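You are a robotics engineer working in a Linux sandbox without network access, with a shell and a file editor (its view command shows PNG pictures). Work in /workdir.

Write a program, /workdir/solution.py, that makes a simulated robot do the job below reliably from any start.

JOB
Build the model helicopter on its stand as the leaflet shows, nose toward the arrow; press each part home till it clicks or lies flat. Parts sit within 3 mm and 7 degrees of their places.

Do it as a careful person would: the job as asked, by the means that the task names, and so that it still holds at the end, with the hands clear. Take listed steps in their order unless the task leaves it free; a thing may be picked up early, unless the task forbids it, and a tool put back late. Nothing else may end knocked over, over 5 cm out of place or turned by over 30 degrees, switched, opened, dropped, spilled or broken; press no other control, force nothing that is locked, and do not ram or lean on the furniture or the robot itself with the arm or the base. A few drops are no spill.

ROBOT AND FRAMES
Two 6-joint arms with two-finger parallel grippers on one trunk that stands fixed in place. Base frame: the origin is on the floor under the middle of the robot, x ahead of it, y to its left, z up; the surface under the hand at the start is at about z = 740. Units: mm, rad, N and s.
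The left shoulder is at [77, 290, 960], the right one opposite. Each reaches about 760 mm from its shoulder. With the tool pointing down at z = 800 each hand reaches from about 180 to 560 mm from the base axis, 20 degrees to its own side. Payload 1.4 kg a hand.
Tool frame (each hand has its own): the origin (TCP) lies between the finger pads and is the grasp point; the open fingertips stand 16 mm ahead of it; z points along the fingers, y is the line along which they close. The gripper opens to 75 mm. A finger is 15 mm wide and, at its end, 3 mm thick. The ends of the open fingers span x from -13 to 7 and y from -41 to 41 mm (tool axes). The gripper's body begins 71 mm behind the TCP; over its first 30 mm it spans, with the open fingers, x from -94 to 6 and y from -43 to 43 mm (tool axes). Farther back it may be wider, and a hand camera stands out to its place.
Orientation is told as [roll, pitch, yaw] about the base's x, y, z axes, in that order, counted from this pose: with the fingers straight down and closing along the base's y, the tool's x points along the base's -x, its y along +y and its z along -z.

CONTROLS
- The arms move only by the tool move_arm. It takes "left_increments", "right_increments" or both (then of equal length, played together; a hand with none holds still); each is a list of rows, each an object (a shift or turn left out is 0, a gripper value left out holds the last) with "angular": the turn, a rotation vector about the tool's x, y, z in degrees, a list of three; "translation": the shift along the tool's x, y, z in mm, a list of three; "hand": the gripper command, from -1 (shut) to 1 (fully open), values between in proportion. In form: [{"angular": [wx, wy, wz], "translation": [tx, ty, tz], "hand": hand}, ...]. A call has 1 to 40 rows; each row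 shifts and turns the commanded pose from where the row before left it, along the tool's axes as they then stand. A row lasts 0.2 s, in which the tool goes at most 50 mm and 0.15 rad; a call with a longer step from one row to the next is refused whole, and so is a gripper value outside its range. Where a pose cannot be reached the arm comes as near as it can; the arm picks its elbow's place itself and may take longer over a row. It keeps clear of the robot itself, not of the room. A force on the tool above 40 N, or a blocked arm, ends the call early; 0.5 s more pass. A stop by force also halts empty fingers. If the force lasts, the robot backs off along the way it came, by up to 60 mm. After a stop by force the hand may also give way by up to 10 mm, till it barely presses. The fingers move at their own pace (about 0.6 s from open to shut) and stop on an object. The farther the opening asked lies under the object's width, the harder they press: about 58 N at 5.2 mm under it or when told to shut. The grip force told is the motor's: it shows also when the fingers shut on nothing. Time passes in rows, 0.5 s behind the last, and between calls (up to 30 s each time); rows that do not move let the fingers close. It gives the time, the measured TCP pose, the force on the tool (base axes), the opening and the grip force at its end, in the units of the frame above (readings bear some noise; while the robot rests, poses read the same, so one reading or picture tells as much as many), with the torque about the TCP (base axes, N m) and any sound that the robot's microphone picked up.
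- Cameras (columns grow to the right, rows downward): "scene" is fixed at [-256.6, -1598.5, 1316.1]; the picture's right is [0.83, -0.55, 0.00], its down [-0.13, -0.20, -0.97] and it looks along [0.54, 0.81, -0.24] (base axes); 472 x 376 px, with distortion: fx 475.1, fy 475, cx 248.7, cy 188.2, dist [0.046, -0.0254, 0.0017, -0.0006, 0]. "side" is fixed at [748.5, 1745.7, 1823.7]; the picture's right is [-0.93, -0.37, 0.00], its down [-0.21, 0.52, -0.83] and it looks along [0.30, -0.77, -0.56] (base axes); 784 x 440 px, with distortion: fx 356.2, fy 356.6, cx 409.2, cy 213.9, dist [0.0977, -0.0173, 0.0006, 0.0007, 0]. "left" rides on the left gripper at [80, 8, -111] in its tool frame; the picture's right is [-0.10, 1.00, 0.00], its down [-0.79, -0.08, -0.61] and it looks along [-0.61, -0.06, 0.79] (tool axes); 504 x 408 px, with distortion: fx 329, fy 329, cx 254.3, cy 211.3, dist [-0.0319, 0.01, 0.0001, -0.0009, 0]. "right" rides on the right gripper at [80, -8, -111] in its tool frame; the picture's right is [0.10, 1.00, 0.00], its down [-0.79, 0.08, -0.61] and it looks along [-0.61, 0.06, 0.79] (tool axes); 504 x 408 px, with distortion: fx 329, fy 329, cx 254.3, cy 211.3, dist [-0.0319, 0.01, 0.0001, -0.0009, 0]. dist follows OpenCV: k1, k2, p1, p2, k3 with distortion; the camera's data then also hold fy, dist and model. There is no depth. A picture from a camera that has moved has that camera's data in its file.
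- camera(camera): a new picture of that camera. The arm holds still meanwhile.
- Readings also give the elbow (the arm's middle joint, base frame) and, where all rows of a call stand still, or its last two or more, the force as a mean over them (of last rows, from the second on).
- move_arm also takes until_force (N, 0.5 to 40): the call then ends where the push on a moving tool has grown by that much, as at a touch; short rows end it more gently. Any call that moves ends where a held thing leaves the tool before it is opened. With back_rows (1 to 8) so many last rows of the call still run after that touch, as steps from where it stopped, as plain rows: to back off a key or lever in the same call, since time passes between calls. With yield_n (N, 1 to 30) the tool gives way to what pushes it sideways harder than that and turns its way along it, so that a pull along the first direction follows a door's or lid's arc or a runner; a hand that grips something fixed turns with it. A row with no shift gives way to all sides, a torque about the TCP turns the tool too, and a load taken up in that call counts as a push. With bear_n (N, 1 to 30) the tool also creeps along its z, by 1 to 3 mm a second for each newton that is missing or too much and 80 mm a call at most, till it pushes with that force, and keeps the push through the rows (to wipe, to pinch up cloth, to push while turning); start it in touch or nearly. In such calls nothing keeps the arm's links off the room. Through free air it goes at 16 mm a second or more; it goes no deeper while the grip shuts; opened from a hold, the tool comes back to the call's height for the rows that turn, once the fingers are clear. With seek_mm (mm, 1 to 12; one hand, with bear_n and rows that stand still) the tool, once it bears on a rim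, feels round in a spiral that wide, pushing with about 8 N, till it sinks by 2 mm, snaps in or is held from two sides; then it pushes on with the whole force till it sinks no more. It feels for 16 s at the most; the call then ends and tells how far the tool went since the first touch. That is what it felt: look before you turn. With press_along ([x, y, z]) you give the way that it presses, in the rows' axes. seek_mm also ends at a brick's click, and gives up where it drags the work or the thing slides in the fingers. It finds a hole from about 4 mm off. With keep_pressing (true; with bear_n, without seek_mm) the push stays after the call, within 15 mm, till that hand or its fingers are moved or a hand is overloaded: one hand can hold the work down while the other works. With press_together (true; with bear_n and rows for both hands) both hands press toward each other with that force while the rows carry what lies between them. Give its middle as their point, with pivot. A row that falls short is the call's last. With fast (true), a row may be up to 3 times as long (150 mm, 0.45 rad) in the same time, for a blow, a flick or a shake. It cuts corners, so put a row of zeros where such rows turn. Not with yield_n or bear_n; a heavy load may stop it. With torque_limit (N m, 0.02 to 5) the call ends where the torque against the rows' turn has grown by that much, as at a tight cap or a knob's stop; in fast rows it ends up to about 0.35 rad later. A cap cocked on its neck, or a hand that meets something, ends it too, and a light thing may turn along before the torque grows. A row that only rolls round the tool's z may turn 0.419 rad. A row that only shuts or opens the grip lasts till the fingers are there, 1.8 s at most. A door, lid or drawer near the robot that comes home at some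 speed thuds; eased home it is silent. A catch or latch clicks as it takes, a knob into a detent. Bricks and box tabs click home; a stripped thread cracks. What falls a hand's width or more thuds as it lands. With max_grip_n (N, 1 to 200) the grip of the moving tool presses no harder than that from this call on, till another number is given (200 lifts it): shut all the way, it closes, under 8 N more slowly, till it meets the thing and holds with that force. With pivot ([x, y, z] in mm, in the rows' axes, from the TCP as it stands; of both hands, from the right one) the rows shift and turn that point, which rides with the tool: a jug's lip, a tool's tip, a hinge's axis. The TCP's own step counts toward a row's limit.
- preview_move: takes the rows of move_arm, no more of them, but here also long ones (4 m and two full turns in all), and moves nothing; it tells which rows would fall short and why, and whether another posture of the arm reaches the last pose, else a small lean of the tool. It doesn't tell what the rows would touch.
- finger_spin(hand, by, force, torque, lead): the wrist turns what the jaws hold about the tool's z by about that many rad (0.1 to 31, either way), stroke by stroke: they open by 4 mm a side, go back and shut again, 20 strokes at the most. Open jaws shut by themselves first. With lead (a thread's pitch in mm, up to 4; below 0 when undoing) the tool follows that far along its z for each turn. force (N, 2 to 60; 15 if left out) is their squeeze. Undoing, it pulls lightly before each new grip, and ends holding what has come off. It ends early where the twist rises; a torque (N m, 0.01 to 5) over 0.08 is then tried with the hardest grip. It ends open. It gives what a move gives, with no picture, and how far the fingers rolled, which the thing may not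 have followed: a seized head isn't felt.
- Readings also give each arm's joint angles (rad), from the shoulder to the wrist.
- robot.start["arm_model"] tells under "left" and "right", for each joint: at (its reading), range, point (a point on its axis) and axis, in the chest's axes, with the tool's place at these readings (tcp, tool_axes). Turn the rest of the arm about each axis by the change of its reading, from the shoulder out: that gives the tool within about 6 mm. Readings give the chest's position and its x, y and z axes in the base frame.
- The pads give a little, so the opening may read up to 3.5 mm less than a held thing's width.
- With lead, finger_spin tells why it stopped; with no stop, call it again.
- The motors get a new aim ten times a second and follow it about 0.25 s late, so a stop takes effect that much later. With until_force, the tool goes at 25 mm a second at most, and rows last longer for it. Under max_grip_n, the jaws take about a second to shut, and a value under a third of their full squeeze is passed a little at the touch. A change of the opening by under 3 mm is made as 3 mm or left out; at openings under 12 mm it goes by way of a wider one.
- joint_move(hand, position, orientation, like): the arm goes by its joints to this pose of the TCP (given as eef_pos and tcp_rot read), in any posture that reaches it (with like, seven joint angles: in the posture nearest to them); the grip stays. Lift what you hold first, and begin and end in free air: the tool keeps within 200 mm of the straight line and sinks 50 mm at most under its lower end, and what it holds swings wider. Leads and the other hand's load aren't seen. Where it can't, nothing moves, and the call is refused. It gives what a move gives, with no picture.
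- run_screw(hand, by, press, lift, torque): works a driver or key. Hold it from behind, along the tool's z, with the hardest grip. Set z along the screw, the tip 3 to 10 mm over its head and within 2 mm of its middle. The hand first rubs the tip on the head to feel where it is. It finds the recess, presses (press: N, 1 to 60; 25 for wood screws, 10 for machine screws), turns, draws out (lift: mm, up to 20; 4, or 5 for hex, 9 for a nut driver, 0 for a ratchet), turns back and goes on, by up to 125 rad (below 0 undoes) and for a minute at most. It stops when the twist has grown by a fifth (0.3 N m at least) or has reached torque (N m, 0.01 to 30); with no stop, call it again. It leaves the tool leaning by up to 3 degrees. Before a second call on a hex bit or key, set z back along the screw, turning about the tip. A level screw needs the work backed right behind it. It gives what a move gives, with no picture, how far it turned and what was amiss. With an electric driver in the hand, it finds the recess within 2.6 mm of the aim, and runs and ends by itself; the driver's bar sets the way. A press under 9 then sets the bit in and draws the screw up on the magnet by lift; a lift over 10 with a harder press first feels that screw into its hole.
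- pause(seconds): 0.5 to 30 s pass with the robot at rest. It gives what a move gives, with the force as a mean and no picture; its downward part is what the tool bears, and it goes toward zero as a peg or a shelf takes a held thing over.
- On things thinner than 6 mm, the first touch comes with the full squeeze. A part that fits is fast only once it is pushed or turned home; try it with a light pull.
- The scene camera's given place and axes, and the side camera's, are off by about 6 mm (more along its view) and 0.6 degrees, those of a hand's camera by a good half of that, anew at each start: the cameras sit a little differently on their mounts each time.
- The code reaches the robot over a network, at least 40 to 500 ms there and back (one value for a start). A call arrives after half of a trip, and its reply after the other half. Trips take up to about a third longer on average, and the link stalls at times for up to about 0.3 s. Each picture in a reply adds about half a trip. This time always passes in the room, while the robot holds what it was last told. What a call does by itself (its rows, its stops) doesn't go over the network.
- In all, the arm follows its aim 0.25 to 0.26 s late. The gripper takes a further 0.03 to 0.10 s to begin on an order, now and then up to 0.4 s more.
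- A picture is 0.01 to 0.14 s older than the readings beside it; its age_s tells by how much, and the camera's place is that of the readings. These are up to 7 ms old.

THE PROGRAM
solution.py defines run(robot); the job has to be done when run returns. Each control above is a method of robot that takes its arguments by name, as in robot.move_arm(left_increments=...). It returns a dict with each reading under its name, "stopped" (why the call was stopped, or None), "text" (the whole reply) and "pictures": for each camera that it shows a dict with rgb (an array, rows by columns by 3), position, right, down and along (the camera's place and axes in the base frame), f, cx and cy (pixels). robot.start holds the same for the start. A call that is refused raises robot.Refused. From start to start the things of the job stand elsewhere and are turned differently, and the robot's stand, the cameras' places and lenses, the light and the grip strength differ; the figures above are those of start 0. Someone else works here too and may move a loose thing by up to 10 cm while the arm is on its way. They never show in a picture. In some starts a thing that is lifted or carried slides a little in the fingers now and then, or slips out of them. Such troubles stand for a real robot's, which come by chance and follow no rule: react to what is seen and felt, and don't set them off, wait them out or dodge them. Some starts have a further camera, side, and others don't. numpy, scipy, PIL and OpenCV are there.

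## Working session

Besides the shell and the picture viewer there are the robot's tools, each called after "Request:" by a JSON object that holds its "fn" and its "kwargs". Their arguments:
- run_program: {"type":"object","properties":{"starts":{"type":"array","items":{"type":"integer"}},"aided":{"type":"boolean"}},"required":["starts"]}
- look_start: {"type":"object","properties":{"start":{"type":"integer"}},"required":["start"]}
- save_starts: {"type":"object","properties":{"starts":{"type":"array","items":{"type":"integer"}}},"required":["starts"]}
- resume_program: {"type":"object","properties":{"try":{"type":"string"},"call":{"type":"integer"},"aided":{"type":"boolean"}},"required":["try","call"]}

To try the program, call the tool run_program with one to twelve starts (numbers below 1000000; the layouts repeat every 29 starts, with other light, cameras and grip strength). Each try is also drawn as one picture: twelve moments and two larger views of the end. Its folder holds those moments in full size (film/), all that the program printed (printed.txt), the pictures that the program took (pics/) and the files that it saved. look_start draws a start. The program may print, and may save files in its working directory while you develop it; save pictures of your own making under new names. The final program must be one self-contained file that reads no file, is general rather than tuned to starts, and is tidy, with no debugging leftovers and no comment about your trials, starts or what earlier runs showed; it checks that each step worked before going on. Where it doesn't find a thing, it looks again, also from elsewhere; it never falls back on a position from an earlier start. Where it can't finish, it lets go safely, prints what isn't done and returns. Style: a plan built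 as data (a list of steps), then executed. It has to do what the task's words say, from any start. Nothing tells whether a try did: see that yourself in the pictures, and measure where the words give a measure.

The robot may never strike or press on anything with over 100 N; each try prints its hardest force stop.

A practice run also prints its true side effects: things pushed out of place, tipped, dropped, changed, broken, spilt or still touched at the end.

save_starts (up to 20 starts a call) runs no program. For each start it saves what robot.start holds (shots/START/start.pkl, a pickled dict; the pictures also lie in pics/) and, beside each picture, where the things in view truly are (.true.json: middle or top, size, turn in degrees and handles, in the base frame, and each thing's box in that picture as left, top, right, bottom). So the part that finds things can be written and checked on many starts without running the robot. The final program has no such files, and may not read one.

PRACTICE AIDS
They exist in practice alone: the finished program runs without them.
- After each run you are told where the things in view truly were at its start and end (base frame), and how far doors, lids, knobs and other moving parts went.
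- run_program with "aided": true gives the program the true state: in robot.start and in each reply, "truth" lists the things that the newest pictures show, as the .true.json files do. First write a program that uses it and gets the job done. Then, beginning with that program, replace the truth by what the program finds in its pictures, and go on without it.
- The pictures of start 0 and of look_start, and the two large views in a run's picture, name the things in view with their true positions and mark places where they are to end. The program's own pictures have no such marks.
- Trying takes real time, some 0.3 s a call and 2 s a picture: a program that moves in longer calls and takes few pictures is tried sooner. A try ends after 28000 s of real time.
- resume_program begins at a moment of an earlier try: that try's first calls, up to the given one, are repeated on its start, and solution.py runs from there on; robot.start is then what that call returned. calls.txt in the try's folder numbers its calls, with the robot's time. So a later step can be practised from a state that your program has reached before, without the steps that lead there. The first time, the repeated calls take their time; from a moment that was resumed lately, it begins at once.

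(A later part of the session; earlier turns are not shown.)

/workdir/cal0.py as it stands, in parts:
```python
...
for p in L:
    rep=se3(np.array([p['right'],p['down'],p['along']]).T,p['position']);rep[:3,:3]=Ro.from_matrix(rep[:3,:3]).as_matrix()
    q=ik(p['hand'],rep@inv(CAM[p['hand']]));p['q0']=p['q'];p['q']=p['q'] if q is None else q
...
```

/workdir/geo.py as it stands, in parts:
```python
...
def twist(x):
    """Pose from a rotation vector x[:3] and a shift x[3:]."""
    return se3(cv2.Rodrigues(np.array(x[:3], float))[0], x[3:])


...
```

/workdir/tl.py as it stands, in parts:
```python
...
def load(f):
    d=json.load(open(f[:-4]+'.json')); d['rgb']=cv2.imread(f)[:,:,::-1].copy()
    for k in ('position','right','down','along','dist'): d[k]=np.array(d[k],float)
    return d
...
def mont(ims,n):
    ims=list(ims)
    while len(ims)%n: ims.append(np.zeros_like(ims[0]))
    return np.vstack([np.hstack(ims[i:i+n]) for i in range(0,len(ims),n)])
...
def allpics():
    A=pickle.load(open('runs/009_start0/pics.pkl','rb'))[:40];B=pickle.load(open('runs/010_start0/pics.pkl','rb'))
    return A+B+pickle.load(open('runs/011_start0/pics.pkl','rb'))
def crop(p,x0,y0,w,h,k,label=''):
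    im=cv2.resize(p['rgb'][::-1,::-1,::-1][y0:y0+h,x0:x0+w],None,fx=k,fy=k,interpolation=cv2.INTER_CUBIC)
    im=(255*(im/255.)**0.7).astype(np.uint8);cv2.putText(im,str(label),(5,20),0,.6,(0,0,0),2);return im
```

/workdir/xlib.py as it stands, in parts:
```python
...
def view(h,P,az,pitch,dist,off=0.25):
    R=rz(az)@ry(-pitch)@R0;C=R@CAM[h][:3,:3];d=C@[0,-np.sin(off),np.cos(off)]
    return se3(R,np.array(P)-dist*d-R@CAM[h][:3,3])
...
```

```bash
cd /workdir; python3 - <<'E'
from tl import *
ims=[]
for s,idx in ((1,(2,4,5,15,16,17)),(2,(3,4,16)),(20,(4,16,17))):
    L=pickle.load(open(f'runs/012_start{s}/pics.pkl','rb'))
    for i in idx:
        im=L[i]['rgb'][::-1,::-1,::-1].copy();cv2.putText(im,f'{s}:{i}',(5,20),0,.6,(0,0,0),2);ims.append(im)
cv2.imwrite('v/a.png',mont(ims,4))
E
```

```text
(no output)
```

View /workdir/v/a.png

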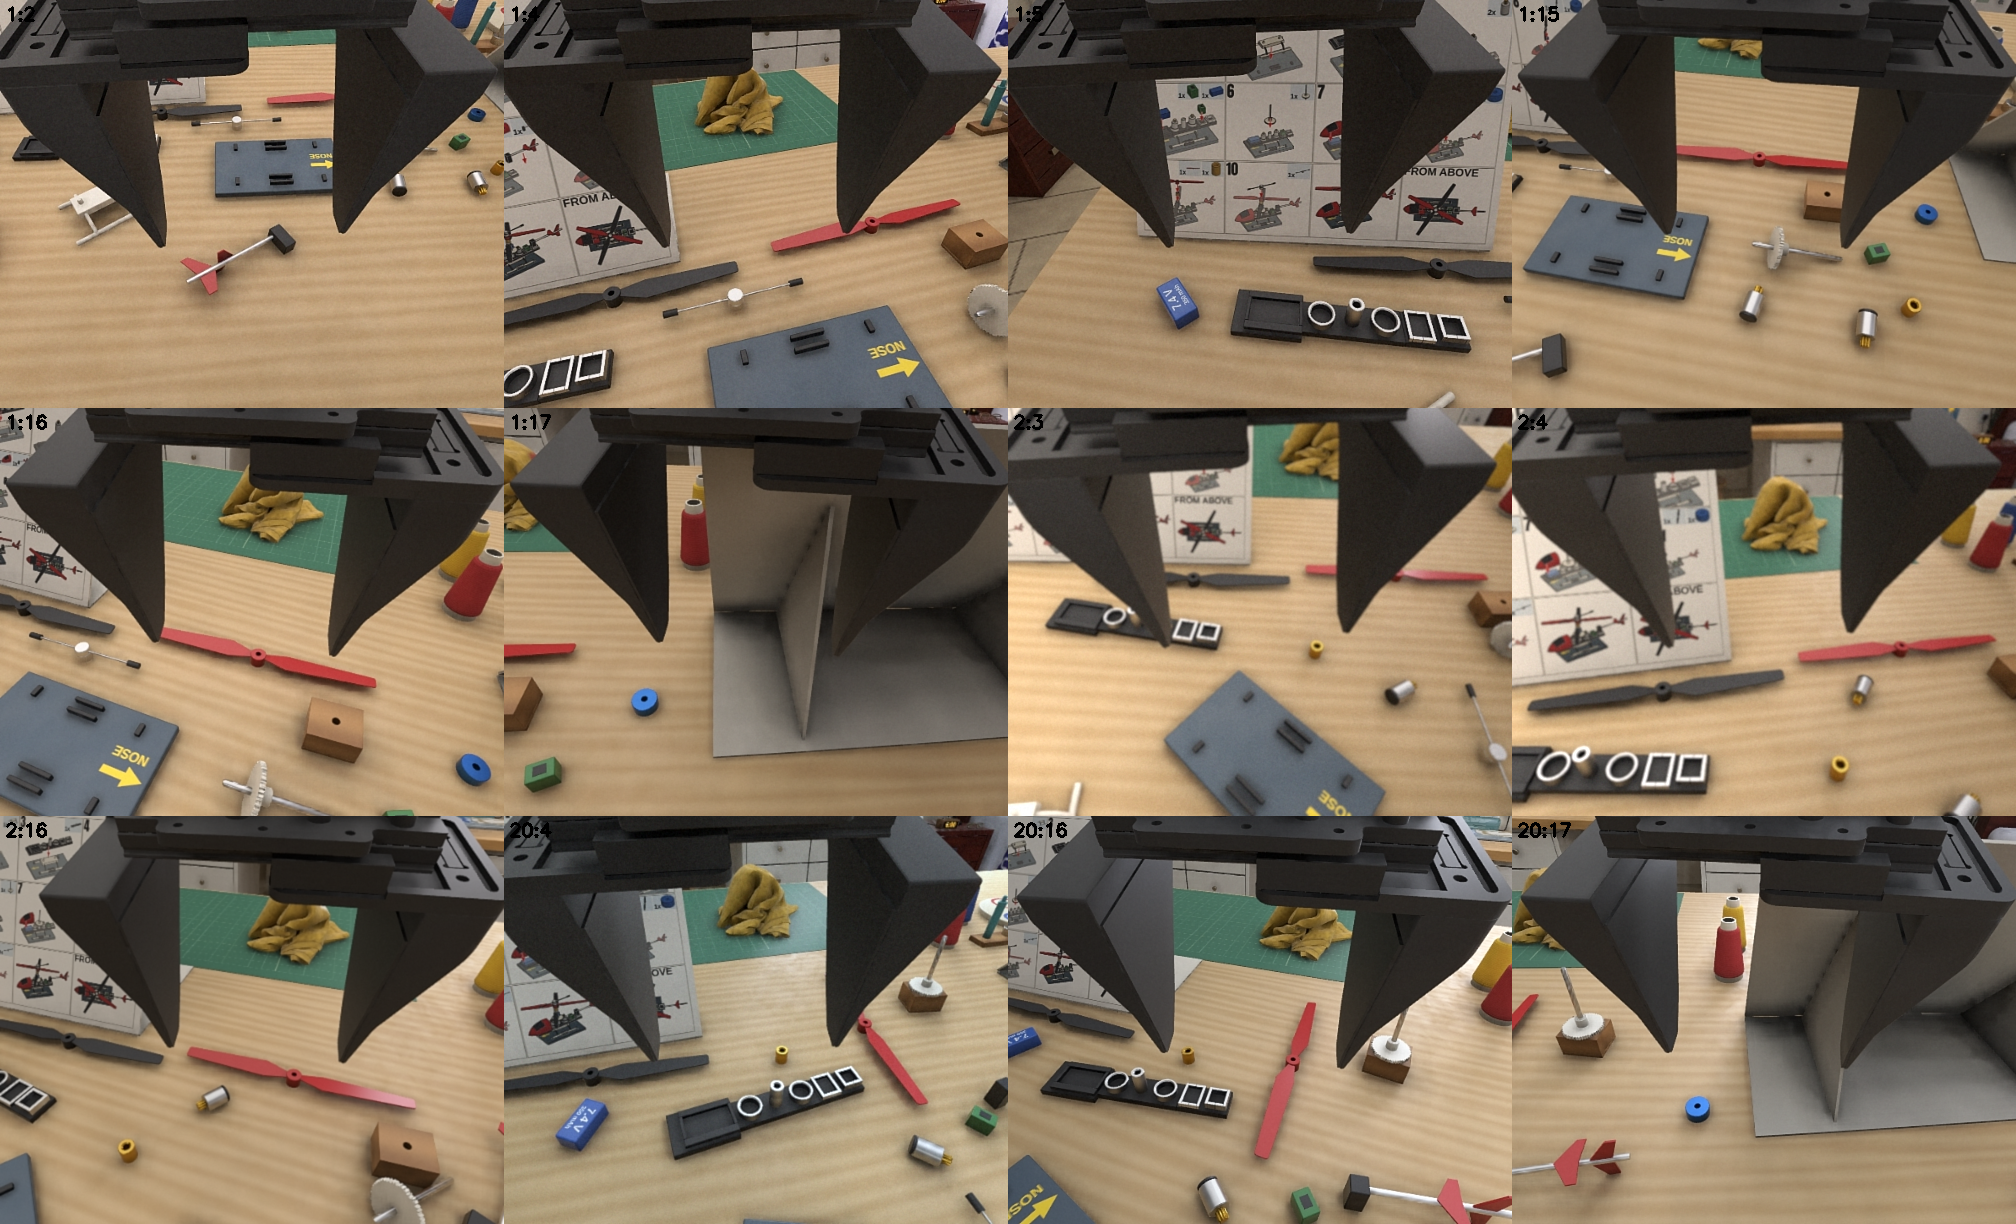

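```bash
cd /workdir; python3 - <<'E'
from tl import *
ims=[]
L=pickle.load(open(f'runs/012_start1/pics.pkl','rb'))
for i in (1,10,11):
    ims.append(crop(L[i],0,0,504,270,1.9,f"{i} {L[i]['w']}"))
A=allpics()
ims.append(crop(A[72],0,0,504,270,1.9,f"{A[72]['w']}"))
for i in (65,66,67,73): ims.append(crop(A[i],0,100,504,270,1.9,i))
cv2.imwrite('v/a.png',mont(ims,2))
E
```

```text
(no output)
```

View /workdir/v/a.png

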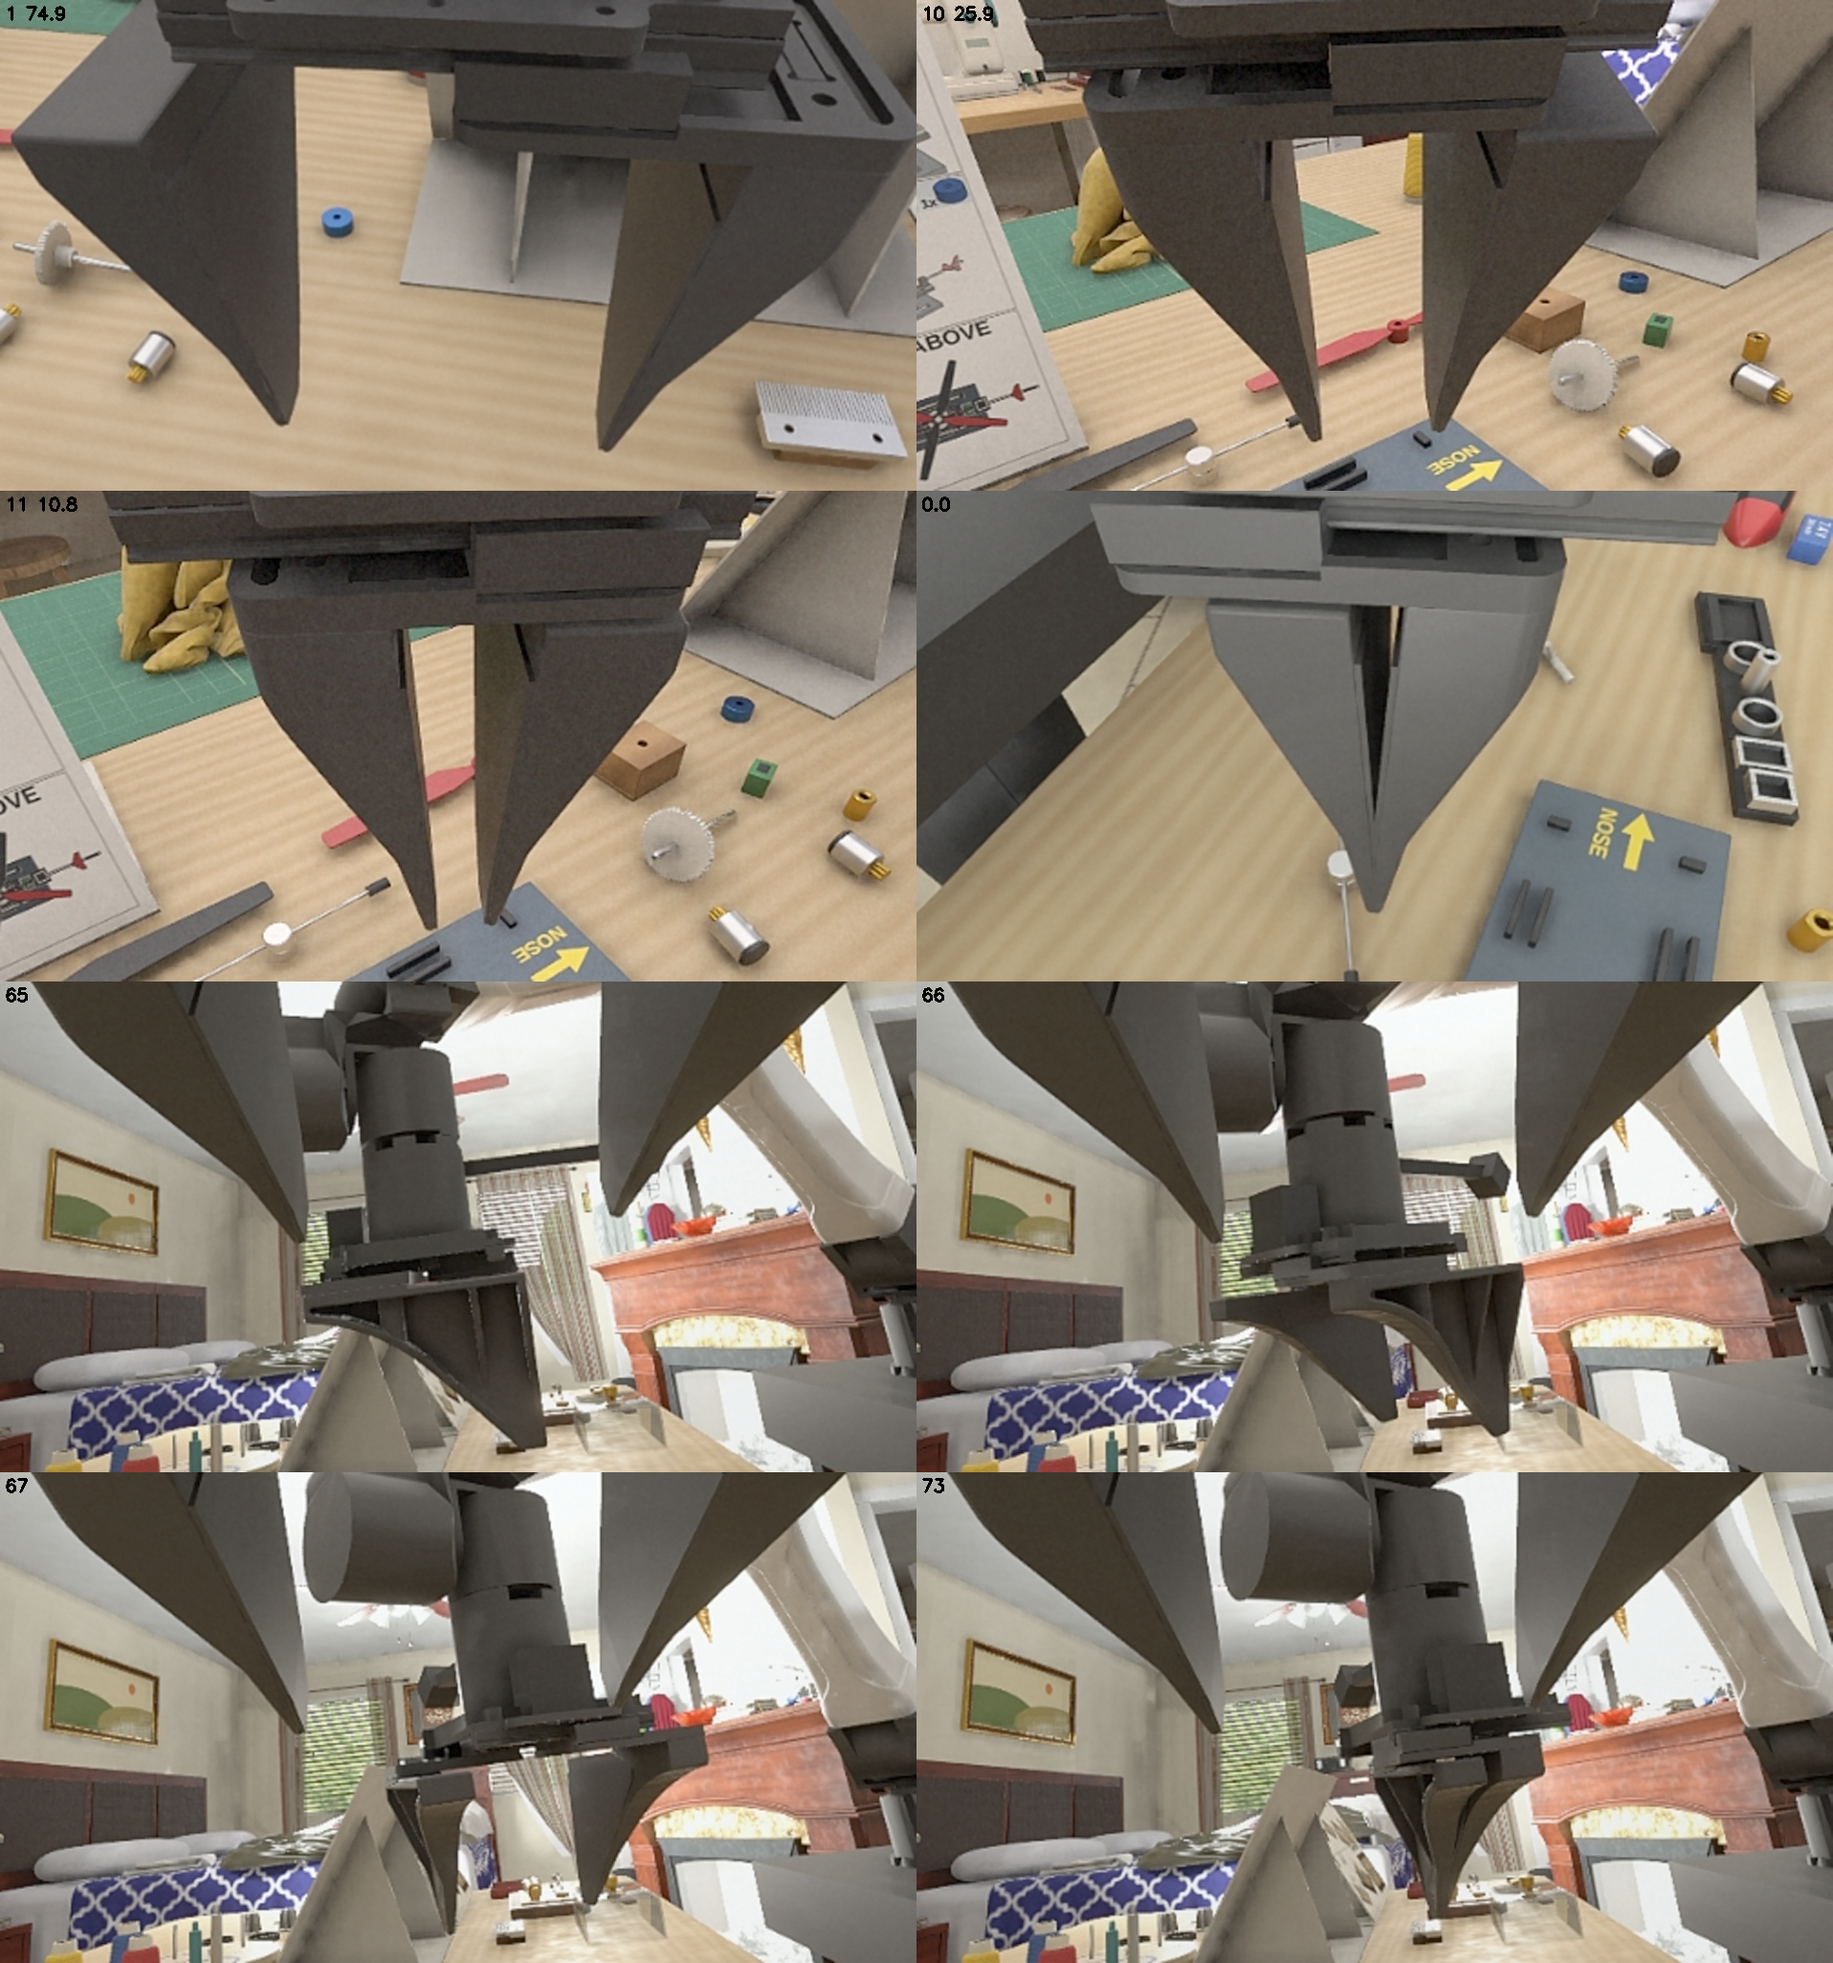

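```bash
cd /workdir; python3 - <<'E'
from tl import *
np.set_printoptions(precision=2,suppress=True,linewidth=200)
def wood(im):
    c=np.log(im[:200].reshape(-1,3)+4.);a,b=c[:,0]-c[:,1],c[:,2]-c[:,1]
    k=(a-b>0.2)&(a-b<1.0)&(c[:,1]>4.2)
    return np.r_[np.median(a[k]),np.median(b[k]),np.exp(np.median(c[k,1])),a[k].std(),b[k].std(),(im[:200,:,0]>=254).mean()]
for s in (0,1):
    L=pickle.load(open(f'runs/012_start{s}/pics.pkl','rb'))
    for p in L[2:14:2]+L[14::3]: print(s,p['hand'],p['tag'],wood(p['rgb']),p['f'],p['cx'],p['dist'])
W=[]
for s in range(40):
    st=pickle.load(open(f'shots/{s}/start.pkl','rb'))
    for h in ('left','right'): W.append(np.r_[wood(st['pictures'][h]['rgb']),st['pictures'][h]['f'],st['pictures'][h]['cx']])
print(np.percentile(W,[0,10,50,90,100],axis=0))
E
```

```text
0 left survey [  0.17  -0.34 147.     0.02   0.03   0.  ] 329.0 254.3 [-0.03  0.01  0.   -0.    0.  ]
0 left survey [  0.17  -0.33 152.     0.05   0.05   0.  ] 329.0 254.3 [-0.03  0.01  0.   -0.    0.  ]
0 left survey [  0.17  -0.32 142.     0.06   0.04   0.  ] 329.0 254.3 [-0.03  0.01  0.   -0.    0.  ]
0 left stand [  0.17  -0.34 152.     0.08   0.06   0.  ] 329.0 254.3 [-0.03  0.01  0.   -0.    0.  ]
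0 left stand [  0.17  -0.33 144.     0.02   0.04   0.  ] 329.0 254.3 [-0.03  0.01  0.   -0.    0.  ]
0 left stand [  0.17  -0.34 136.     0.02   0.04   0.  ] 329.0 254.3 [-0.03  0.01  0.   -0.    0.  ]
0 right survey [  0.14  -0.31 146.     0.03   0.02   0.  ] 329.0 254.3 [-0.03  0.01  0.   -0.    0.  ]
0 right survey [  0.15  -0.32 147.     0.06   0.05   0.  ] 329.0 254.3 [-0.03  0.01  0.   -0.    0.  ]
0 right stand [  0.15  -0.32 148.     0.11   0.05   0.  ] 329.0 254.3 [-0.03  0.01  0.   -0.    0.  ]
0 right stand [  0.15  -0.32 143.     0.08   0.04   0.  ] 329.0 254.3 [-0.03  0.01  0.   -0.    0.  ]
1 left survey [  0.18  -0.27 161.     0.04   0.03   0.  ] 329.0 254.3 [-0.03  0.01  0.   -0.    0.  ]
1 left survey [  0.18  -0.27 153.     0.08   0.06   0.  ] 329.0 254.3 [-0.03  0.01  0.   -0.    0.  ]
1 left survey [  0.18  -0.27 163.     0.06   0.03   0.  ] 329.0 254.3 [-0.03  0.01  0.   -0.    0.  ]
1 left stand [  0.18  -0.28 158.     0.1    0.05   0.  ] 329.0 254.3 [-0.03  0.01  0.   -0.    0.  ]
1 left stand [  0.18  -0.27 162.     0.03   0.04   0.  ] 329.0 254.3 [-0.03  0.01  0.   -0.    0.  ]
1 left stand [  0.18  -0.27 155.     0.03   0.04   0.  ] 329.0 254.3 [-0.03  0.01  0.   -0.    0.  ]
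1 right survey [  0.17  -0.27 159.     0.01   0.02   0.  ] 329.0 254.3 [-0.03  0.01  0.   -0.    0.  ]
1 right survey [  0.17  -0.28 146.     0.04   0.04   0.  ] 329.0 254.3 [-0.03  0.01  0.   -0.    0.  ]
1 right stand [  0.18  -0.28 153.     0.11   0.06   0.  ] 329.0 254.3 [-0.03  0.01  0.   -0.    0.  ]
1 right stand [  0.17  -0.27 171.     0.08   0.05   0.  ] 329.0 254.3 [-0.03  0.01  0.   -0.    0.  ]
[[  0.05  -0.38 127.     0.01   0.02   0.   329.   254.3 ]
 [  0.12  -0.34 139.9    0.02   0.03   0.   329.   254.3 ]
 [  0.16  -0.28 161.     0.03   0.03   0.   329.   254.3 ]
 [  0.2   -0.24 184.1    0.06   0.04   0.   329.   254.3 ]
 [  0.24  -0.21 212.     0.14   0.06   0.54 329.   254.3 ]]
```

```bash
mkdir -p /workdir/src /workdir/old; cd /workdir; cat > src/a_geometry.py <<'E'
import cv2
import numpy as np
from scipy import ndimage
from scipy.spatial import ConvexHull
from scipy.spatial.transform import Rotation

# ---------------------------------------------------------------- geometry (mm, rad)

TABLE = 740.0
UP = np.array([0.0, 0.0, 1.0])
DEG = np.pi / 180


def rx(a):
    c, s = np.cos(a), np.sin(a)
    return np.array([[1, 0, 0], [0, c, -s], [0, s, c]])


def ry(a):
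    c, s = np.cos(a), np.sin(a)
    return np.array([[c, 0, s], [0, 1, 0], [-s, 0, c]])


def rz(a):
    c, s = np.cos(a), np.sin(a)
    return np.array([[c, -s, 0], [s, c, 0], [0, 0, 1]])


def pose(R=None, p=(0, 0, 0)):
    T = np.eye(4)
    if R is not None:
        T[:3, :3] = R
    T[:3, 3] = p
    return T


def shift(x, y, z):
    return pose(p=(x, y, z))


def inv(T):
    return pose(T[:3, :3].T, -T[:3, :3].T @ T[:3, 3])


def move(T, points):
    return np.asarray(points, float) @ T[:3, :3].T + T[:3, 3]


def norm(v):
    return np.linalg.norm(v, axis=-1)


def unit(v):
    return np.asarray(v, float) / np.maximum(norm(v)[..., None], 1e-12)


def twist(x):
    """Pose from a rotation vector x[:3] and a shift x[3:]."""
    return pose(cv2.Rodrigues(np.array(x[:3], float))[0], x[3:])


def untwist(T):
    return np.r_[Rotation.from_matrix(T[:3, :3]).as_rotvec(), T[:3, 3]]


def adjoint(T):
    """Carries a small twist from the frame T into the frame that T is given in."""
    A = np.zeros((6, 6))
    A[:3, :3] = A[3:, 3:] = T[:3, :3]
    A[3:, :3] = np.cross(T[:3, 3], T[:3, :3].T).T
    return A


def carry(T, cov):
    return adjoint(T) @ cov @ adjoint(T).T


def spread(turn, travel):
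    """Covariance of a twist from its deviations in degrees and mm, each one number or three."""
    return np.diag(np.r_[np.ones(3) * turn * DEG, np.ones(3) * travel] ** 2)


def box(x0, x1, y0, y1, z0, z1):
    return np.array([[x, y, z] for x in (x0, x1) for y in (y0, y1) for z in (z0, z1)], float)


def drum(r, z0, z1, x=0.0, sides=24):
    a = np.arange(sides) * 2 * np.pi / sides
    r *= 1.5 - 0.5 * np.cos(np.pi / sides)
    return np.array([[x + r * np.cos(b), r * np.sin(b), z] for b in a for z in (z0, z1)])


def rod(a, b, r):
    w = unit(np.subtract(b, a))
    u = unit(np.cross(w, UP))
    return a + drum(r, 0, norm(np.subtract(b, a)), sides=12) @ np.array([u, np.cross(w, u), w])


def plate(corners, thickness):
    return np.vstack([np.add(corners, 0.5 * s * np.array(thickness)) for s in (-1, 1)])


class Shape:
    """A rigid thing made of convex solids, each given as its corners and its colour."""

    def __init__(self, solids, step=1.5):
        self.pieces = list(solids)
        self.vertices = np.vstack([corners for corners, _ in self.pieces])
        self.solids, self.views, edges, first = [], {}, [], 0
        for corners, _ in self.pieces:
            hull = ConvexHull(corners)
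            planes = hull.equations[np.unique(hull.equations.round(4), axis=0, return_index=True)[1]]
            middle = (corners.min(0) + corners.max(0)) / 2
            self.solids.append((planes, middle, norm(corners - middle).max()))
            for f, (triangle, neighbours) in enumerate(zip(hull.simplices + first, hull.neighbors)):
                for k, g in enumerate(neighbours):
                    n, m = hull.equations[f, :3], hull.equations[g, :3]
                    if g > f and n @ m < 0.9999:
                        edges.append((triangle[k - 1], triangle[k - 2], n, m))
            first += len(corners)
        a, b, n, m = (np.array(column) for column in zip(*edges))
        along = self.vertices[b] - self.vertices[a]
        count = np.maximum(1, np.round(norm(along) / step)).astype(int)
        e = np.repeat(np.arange(len(a)), count)
        share = np.concatenate([(np.arange(c) + 0.5) / c for c in count])[:, None]
        self.ends, self.share = (a[e], b[e]), share  # DEV
        self.point = self.vertices[a[e]] + share * along[e]
        self.tangent, self.length = unit(along[e]), (norm(along) / count)[e]
        self.faces, self.sharp = (n[e], m[e]), (n * m).sum(1)[e] < 0.75
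        self.middle = (self.vertices.min(0) + self.vertices.max(0)) / 2
        self.radius = norm(self.vertices - self.middle).max()

    def hit(self, eye, rays, grow=0.0):
        """Where eye + t * ray first enters the shape: t (inf for a miss) and the solid's number."""
        best, which, way = np.full(len(rays), np.inf), np.full(len(rays), -1), unit(rays)
        for index, (planes, middle, radius) in enumerate(self.solids):
            to = middle - eye
            near = np.flatnonzero(to @ to - (way @ to) ** 2 < (radius + 2 * abs(grow)) ** 2)
            if len(near):
                rate = rays[near] @ planes[:, :3].T
                t = (grow - planes[:, 3] - planes[:, :3] @ eye) / np.where(np.abs(rate) < 1e-9, 1e-9, rate)
                enter, leave = np.where(rate < 0, t, -np.inf).max(1), np.where(rate >= 0, t, np.inf).min(1)
                good = (enter < leave) & (enter > 0) & (enter < best[near])
                best[near[good]], which[near[good]] = enter[good], index
        return best, which

    def clearance(self, points, limit=20.0):
        """How far the nearest of these points lies outside the shape (below 0: inside), up to a limit."""
        points = points[norm(points - self.middle) < self.radius + limit]
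        for planes, middle, radius in self.solids if len(points) else ():
            near = points[norm(points - middle) < radius + limit]
            if len(near):
                limit = min(limit, (near @ planes[:, :3].T + planes[:, 3]).max(1).min())
        return limit

    def looks(self, direction):
        """Sample points that show from this direction, with their colours and weights; None is the surround."""
        key = tuple(np.round(2.6 * unit(direction)))
        if key not in self.views:
            w = unit(key)
            u = unit(np.cross(w, [0.6, 0.7, 0.4]))
            axes = np.array([u, np.cross(w, u)])
            flat = (self.vertices - self.middle) @ axes.T
            pitch = max(0.8, np.sqrt(np.ptp(flat, axis=0).prod()) / 70)
            grid = np.stack(np.meshgrid(*(np.arange(c.min() - 8, c.max() + 8, pitch) for c in flat.T)), -1)
            eye = self.middle + 2000 * w
            rays = self.middle + grid.reshape(-1, 2) @ axes - eye
            t, which = self.hit(eye, rays)
            gap, nearest = ndimage.distance_transform_edt(which.reshape(grid.shape[:2]) < 0, return_indices=True)
            points = eye + t.reshape(gap.shape)[tuple(nearest)].reshape(-1, 1) * rays
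            colours = np.array([colour for _, colour in self.pieces] + [None])[which]
            groups = {c: np.flatnonzero(colours == c) for c in dict.fromkeys(colours) if c}
            weights = {c: np.sqrt(len(k)) for c, k in groups.items()}
            counts = {c: int(np.ceil(90 * weights[c] / sum(weights.values()))) for c in groups}
            groups[None], counts[None] = np.flatnonzero(np.abs(gap.ravel() * pitch - 5) < 2), 50
            dice = np.random.default_rng(0)
            k = np.concatenate([dice.choice(groups[c], counts[c], len(groups[c]) < counts[c]) for c in groups])
            self.views[key] = points[k], colours[k]
        return self.views[key]
E
cat > src/b_arm.py <<'E'
from a_geometry import *
# ---------------------------------------------------------------- the arms

SIDE = {"left": 1.0, "right": -1.0}
FINGERS_DOWN = np.diag([-1.0, 1.0, -1.0])
JOINT_LOW = np.array([-2.583, -1.535, 0.35, -1.48, 0.1, -2.03])
JOINT_HIGH = np.array([3.019, 2.0, 3.0, 1.48, 3.0, 2.03])
UPPER_ARM, FOREARM, WRIST, WRIST_TO_TCP = 264.0, np.array([245.0, 0, 60.0]), 74.0, np.array([44.0, 0, 166.3])
CAMERA_MOUNT = {"left": twist([-0.4959, -0.5483, 1.603, 80.1, 8.2, -110.8]),
                "right": twist([-0.5327, -0.4844, 1.4168, 80.4, -7.9, -112.2])}


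def shoulder(side):
    return np.array([60.0, 300.0 * SIDE[side], 960.0])


def chain(side, q):
    """The tool's pose, and a point on each joint's axis with that axis."""
    s = SIDE[side]
    A = rz(-s * q[0])
    B = A @ ry(q[1] + q[2] + q[3] - np.pi)
    C = B @ rx(s * (q[4] - np.pi / 2))
    R = C @ rz(s * q[5]) @ FINGERS_DOWN
    links = [shoulder(side), 20 * A[:, 0], UPPER_ARM * A @ ry(q[1])[:, 2], A @ ry(q[1] + q[2] - np.pi / 2) @ FOREARM,
             -WRIST * B[:, 2], np.zeros(3)]
    points = np.cumsum(links, axis=0)
    axes = np.array([-s * UP, A[:, 1], A[:, 1], A[:, 1], s * B[:, 0], s * C[:, 2]])
    return pose(R, points[-1] + R @ WRIST_TO_TCP), points, axes


def forward(side, q):
    return chain(side, q)[0]


def backward(side, T):
    """Joint angles for tool poses (any number at once), and how far each set is inside its limits."""
    s, R = SIDE[side], T[..., :3, :3]
    x, y, z = np.moveaxis(T[..., :3, 3] - R @ WRIST_TO_TCP - shoulder(side), -1, 0)
    a = np.arctan2(y, x)
    M = R @ FINGERS_DOWN
    ahead, aside = (np.cos(a)[..., None] * M[..., 0, :] + np.sin(a)[..., None] * M[..., 1, :],
                    np.cos(a)[..., None] * M[..., 1, :] - np.sin(a)[..., None] * M[..., 0, :])
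    b = np.arctan2(ahead[..., 2], M[..., 2, 2])
    r, z, fore = np.hypot(x, y) - 20 + WRIST * np.sin(b), z + WRIST * np.cos(b), norm(FOREARM)
    k = (r * r + z * z - UPPER_ARM ** 2 - fore ** 2) / (2 * UPPER_ARM * fore)
    bend = np.arccos(np.clip(k, -1, 1))
    q2 = np.arctan2(r, z) - np.arctan2(fore * np.sin(bend), UPPER_ARM + fore * np.cos(bend))
    q3 = bend + np.arctan2(FOREARM[2], FOREARM[0])
    q = np.stack([-s * a, q2, q3, b + np.pi - q2 - q3, np.pi / 2 - s * np.arcsin(np.clip(aside[..., 2], -1, 1)),
                  s * np.arctan2(aside[..., 0], aside[..., 1])], -1)
    return q, np.minimum(np.minimum(q - JOINT_LOW, JOINT_HIGH - q).min(-1), 2 * (0.97 - k))


def weight_on_joints(q):
    """The arm's own weight on each joint, in proportion."""
    hand = q[1] + q[2] + q[3] - np.pi
    fore = np.cos(q[1] + q[2] - np.pi / 2 - 0.24) - 0.3 * np.sin(hand)
    return np.array([0, np.sin(q[1]) + 0.6 * fore, fore, -np.sin(hand), np.cos(hand) * np.sin(q[4] - np.pi / 2), 0])
E
cat > src/d_vision.py <<'E'
from b_arm import *
# ---------------------------------------------------------------- pictures

COLOURS = [None, "dark", "light", "slate", "red", "blue", "green", "gold", "brown"]


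def ramp(x, low, high):
    return np.clip((x - low) / (high - low), 0, 1)


def sample(image, uv):
    uv = uv.astype(np.float32)
    return cv2.remap(image, uv[..., 0], uv[..., 1], cv2.INTER_LINEAR, borderMode=cv2.BORDER_REPLICATE)


def table_colour(images):
    """The commonest colour in the half of these pictures that the fingers leave free."""
    logs = np.log(np.vstack([image[:len(image) // 2:3, ::3].reshape(-1, 3) for image in images]) + 8.0)
    tint = logs - logs[:, 1:2]
    near = np.ones(len(logs), bool)
    for width in (0.25, 0.12, 0.06):
        near = norm(tint - np.median(tint[near], axis=0)) < width
    return np.median(tint[near], axis=0) + np.median(logs[near, 1])


class Picture:
    """A hand camera's picture, freed of distortion, with the joint angles at which it was taken."""

    def __init__(self, data, side, opening, table):
        K = np.array([[data["f"], 0, data["cx"]], [0, data.get("fy", data["f"]), data["cy"]], [0, 0, 1]])
        self.f, self.c, self.size = np.diag(K)[:2], K[:2, 2], np.array(data["rgb"].shape[1::-1])
        maps = cv2.initUndistortRectifyMap(K, np.array(data.get("dist", [0] * 5), float), None, K,
                                           tuple(self.size), cv2.CV_32FC1)
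        rgb = cv2.remap(data["rgb"].astype(np.float32), *maps, cv2.INTER_CUBIC, borderMode=cv2.BORDER_REPLICATE)
        self.rgb = cv2.GaussianBlur(np.clip(rgb, 0, 255), (0, 0), 0.6)
        axes = Rotation.from_matrix(np.array([data["right"], data["down"], data["along"]]).T).as_matrix()
        self.q = backward(side, pose(axes, data["position"]) @ inv(CAMERA_MOUNT[side]))[0]
        self.side, self.opening, self.table, self.maps = side, opening, table, None

    def project(self, points):
        return points[..., :2] / np.maximum(points[..., 2:], 1.0) * self.f + self.c

    def rays(self, uv):
        return np.c_[(np.asarray(uv, float) - self.c) / self.f, np.ones(len(uv))]

    def inside(self, uv, border=3):
        return ((uv > border) & (uv < self.size - 1 - border)).all(-1)

    def colour_maps(self):
        """For each of COLOURS, how well each pixel fits it; the first is the bare table."""
        if self.maps is None:
            logs = np.log(self.rgb + 8) - self.table
            a, b, light = logs[..., 0] - logs[..., 1], logs[..., 2] - logs[..., 1], logs.mean(-1)
            grey = ramp(np.hypot(a + 0.14, b - 0.24), 0.3, 0.18)
            self.maps = np.array([
                ramp(np.hypot(a / 0.8, (b + 0.02) / 1.3), 0.16, 0.08) * ramp(light, -0.9, -0.55),
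                ramp(light, -0.45, -0.75) * grey,
                ramp(light, -0.65, -0.3) * grey * ramp(b - a, 0.08, 0.2),
                ramp(np.hypot(a + 0.32, b - 0.4), 0.22, 0.12) * ramp(light, -1.0, -0.7),
                ramp(a, 0.15, 0.35) * ramp(b, -0.05, 0.1),
                ramp(b - a, 0.85, 1.15),
                ramp(a, -0.2, -0.35) * ramp(b, 0.25, 0.1),
                ramp(b, -0.2, -0.38),
                ramp(np.hypot(a - 0.17, b + 0.06), 0.18, 0.1)], np.float32)
        return self.maps

    def covered(self, shapes, margin):
        """The pixels behind these (shape, pose in the camera's frame) pairs."""
        mask = np.zeros(self.size[::-1], np.uint8)
        for shape, T in shapes:
            for corners, _ in shape.pieces:
                points = move(T, corners)
                if points[:, 2].min() > 5:
                    cv2.fillConvexPoly(mask, cv2.convexHull(self.project(points).round().astype(np.int32)), 1)
        return cv2.dilate(mask, np.ones((2 * margin + 1,) * 2, np.uint8)) > 0


def visible_edges(picture, shape, T, others=(), outline_only=False):
    """The edge samples of a shape at pose T (camera frame) that the picture should show."""
    eye = inv(T)[:3, 3]
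    back = eye - shape.point
    a, b = ((back * face).sum(1) > 0 for face in shape.faces)
    k = np.flatnonzero((a != b) | (shape.sharp & a & b & (not outline_only)))
    X = move(T, shape.point[k])
    keep = (X[:, 2] > 30) & picture.inside(picture.project(X))
    k, X = k[keep], X[keep]
    keep = shape.hit(eye, -back[k], -0.15)[0] > (99 if outline_only else 0.999)
    for other, place, grow in others:
        keep &= other.hit(inv(place)[:3, 3], X @ place[:3, :3], grow)[0] > 0.999
    return k[keep]


def edge_profiles(picture, shape, T, k, reach):
    """Contrast across each edge sample, how a twist of the shape moves the sample, and its weight."""
    X = move(T, shape.point[k])
    uv = picture.project(X)
    along = picture.project(X + shape.tangent[k] @ T[:3, :3].T) - uv
    t = unit(along)
    n = t[:, ::-1] * [1, -1]
    steps = np.arange(-reach - 1, reach + 1.01, 0.5)
    places = uv[:, None] + steps[:, None] * n[:, None]
    shades = sum(sample(picture.rgb, places + a * t[:, None]) for a in (-1, 0, 1)) / 3
    slope = norm(shades[:, 2:] - shades[:, :-2])
    contrast = slope / ((shades[:, 2:] + shades[:, :-2]).mean(2) / 2 + 25)
    a = n * picture.f / X[:, 2:]
    g = np.c_[a, -(a * X[:, :2]).sum(1) / X[:, 2]] @ T[:3, :3]
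    weight = np.minimum(norm(along) * shape.length[k] / 3, 1)
    return steps[1:-1], slope, contrast, np.c_[np.cross(shape.point[k], g), g], weight


def nearest_edges(steps, slope, contrast, reach):
    """Offset and strength of the likeliest edge in each profile."""
    peak = (slope[:, 1:-1] >= slope[:, 2:]) & (slope[:, 1:-1] > slope[:, :-2])
    strength = peak * contrast[:, 1:-1]
    j = (strength / (strength + 0.15) * np.exp(-(steps[1:-1] / reach) ** 2)).argmax(1)
    i = np.arange(len(j))
    a, b, c = slope[i, j], slope[i, j + 1], slope[i, j + 2]
    offset = steps[j + 1] + np.clip(0.25 * (a - c) / np.minimum(a - 2 * b + c, -1e-6), -0.5, 0.5)
    return offset, strength[i, j] ** 2 / (strength[i, j] ** 2 + 0.08 ** 2)


class Fit:
    """The pose (camera frame) at which a shape's edges lie best on a picture's, near a guess with a covariance."""

    def __init__(self, picture, shape, guess, cov, others=(), outline_only=False):
        self.T, self.quality, self.seen = guess, 0.0, 0.0
        self.info, self.pull, self.cov = np.zeros((6, 6)), np.zeros(6), cov
        prior = np.linalg.inv(cov)
        for reach in (None, 3.0, 2.0, 1.5, 1.5):
            if reach != 1.5:
                k = visible_edges(picture, shape, self.T, others, outline_only)
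            if len(k) < 8:
                return
            if reach is None:
                self.T = guess @ twist(self.search(picture, shape, k[::1 + len(k) // 500], cov))
                continue
            steps, slope, contrast, J, weight = edge_profiles(picture, shape, self.T, k, reach)
            offset, strength = nearest_edges(steps, slope, contrast, reach)
            away, step = untwist(inv(guess) @ self.T), np.zeros(6)
            for _ in range(3):
                w = weight * strength / (1 + ((offset - J @ step) / (0.35 * reach)) ** 2)
                self.info, pull = J.T @ (J * w[:, None]), J.T @ (w * offset)
                step = np.linalg.solve(self.info + prior, pull - prior @ away)
            self.T, self.pull = self.T @ twist(step), pull - self.info @ step
        self.seen, self.cov = weight.sum(), np.linalg.inv(self.info + prior)
        self.quality = (weight * strength * (np.abs(offset - J @ step) < 1)).sum() / self.seen

    def search(self, picture, shape, k, cov):
        """Tries twists drawn from the covariance, ever closer round the best of them."""
        J = edge_profiles(picture, shape, self.T, k, 0)[3]
        reach = np.clip(np.ceil(3 * np.percentile(np.sqrt(((J @ cov) * J).sum(1)), 90)), 2, 40)
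        steps, _, contrast, J, weight = edge_profiles(picture, shape, self.T, k, reach)
        strength = contrast / (contrast + 0.12)
        strength -= ndimage.uniform_filter1d(strength, 17, axis=1)
        root, dice, best = np.linalg.cholesky(cov), np.random.default_rng(0), np.zeros((1, 6))
        for width, keep in ((1.0, 24), (0.4, 12), (0.16, 6), (0.07, 1)):
            blurred = ndimage.gaussian_filter1d(strength, max(0.3 * width * reach, 0.5), axis=1)
            tries = np.vstack([best, np.repeat(best, 900 // len(best), 0) + width * dice.normal(size=(900 // len(best) * len(best), 6))])
            index = np.clip(np.round(2 * (tries @ root.T @ J.T - steps[0])), 0, len(steps) - 1).astype(int)
            score = blurred[np.arange(len(k)), index] @ weight
            best = tries[np.argsort(0.004 * abs(score.max()) * (tries ** 2).sum(1) - score)[:keep]]
        return root @ best[0]


def placed(x, y, turn, rest):
    return pose(rz(turn), (x, y, 0)) @ rest


class Finder:
    """Finds things that lie on the table in one picture, by their colours."""

    def __init__(self, picture, camera, hidden):
        self.picture, self.camera, self.view = picture, camera, inv(camera)
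        self.scale = picture.f[0] / (1.15 * (camera[2, 3] - TABLE))
        self.maps = picture.colour_maps() * ~hidden
        self.known = np.pad(~hidden[2:-2, 2:-2], 2)
        wide = np.ones((2 * int(round(2.5 * self.scale)) + 1,) * 2, np.uint8)
        self.rough = np.array([self.maps[0]] + [cv2.dilate(m, wide) for m in self.maps[1:]])

    def scores(self, shape, rest, turn, spots, maps):
        """How well the shape, resting so and turned so, fits the picture at each of these spots."""
        T = placed(*spots.mean(0), turn, rest)
        points, colours = shape.looks(move(inv(T), self.camera[:3, 3]) - shape.middle)
        X = move(self.view @ placed(0, 0, turn, rest), points) + (spots @ self.view[:3, :2].T)[:, None]
        u, v = np.moveaxis(np.clip(self.picture.project(X) + 0.5, 0, self.picture.size - 1).astype(int), -1, 0)
        layer = np.array([COLOURS.index(c) for c in colours])
        match, known, own = maps[layer, v, u], self.known[v, u], layer > 0
        inner, outer = ((match * known)[:, k].sum(1) / (known[:, k].sum(1) + 1e-6) for k in (own, ~own))
        return inner * np.sqrt(outer) * ramp(known.mean(1), 0.3, 0.75) * (0.8 + 0.2 * known.mean(1))

    def polish(self, shape, rest, x, y, turn):
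        around = np.array([[i, j] for i in (0, -1, 1) for j in (0, -1, 1)])
        for step in (3.0, 2.0, 2.0, 1.0, 1.0):
            turns = turn + np.array([0, -1, 1]) * min(1.5 * step / shape.radius, 0.2)
            centre = np.array([x, y]) + move(placed(0, 0, turn, rest), shape.middle)[:2]
            spots = [centre - move(placed(0, 0, t, rest), shape.middle)[:2] + step * around for t in turns]
            scores = np.array([self.scores(shape, rest, t, s, self.maps) for t, s in zip(turns, spots)])
            i, j = np.unravel_index(scores.argmax(), scores.shape)
            (x, y), turn = spots[i][j], turns[i]
        return scores.max(), placed(x, y, turn, rest)

    def find(self, shape, rests, near=None, within=np.inf):
        """The likeliest (score, pose) pairs; the search starts from the colour of the shape's first solid."""
        key = self.maps[COLOURS.index(shape.pieces[0][1])] > 0.4
        size = int(self.scale * (60 + shape.radius))
        key &= cv2.blur(self.maps[0], (size, size)) > 0.12 * cv2.blur(self.known.astype(np.float32), (size, size))
        v, u = np.nonzero(key)
        cell = max(2, int(4 * self.scale))
        first = np.unique(v // cell * 1000 + u // cell, return_index=True)[1]
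        rays = self.picture.rays(np.c_[u[first], v[first]]) @ self.camera[:3, :3].T
        rays, found = rays[rays[:, 2] < -0.3], []
        for rest, period in rests:
            anchor = move(rest, shape.solids[0][1])
            seeds = self.camera[:2, 3] + rays[:, :2] * (anchor[2] - self.camera[2, 3]) / rays[:, 2:]
            seeds = seeds[(seeds[:, 0] > 120) & (seeds[:, 0] < 850)]
            if near is not None:
                seeds = seeds[norm(seeds - near[:2]) < within + shape.radius]
            patch = np.unique(np.round(seeds / 150), axis=0, return_inverse=True)[1].ravel()
            for group in (seeds[patch == i] for i in range(patch.max(initial=-1) + 1)):
                turns = np.arange(0, max(period, 0.01), min(7 / shape.radius, 0.4))
                spots = [group - (rz(t) @ anchor)[:2] for t in turns]
                scores = np.array([self.scores(shape, rest, t, s, self.rough) for t, s in zip(turns, spots)])
                for _ in range(3):
                    i, j = np.unravel_index(scores.argmax(), scores.shape)
                    if scores[i, j] > 0.4:
                        found.append((scores[i, j], rest, *spots[i][j], turns[i]))
                    scores[np.ix_(np.cos(turns - turns[i]) > 0.5, norm(group - group[j]) < 15)] = 0
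        found.sort(key=lambda f: -f[0])
        return sorted((self.polish(shape, *f[1:]) for f in found[:10]), key=lambda f: -f[0])
E
echo ok
```

```text
ok
```

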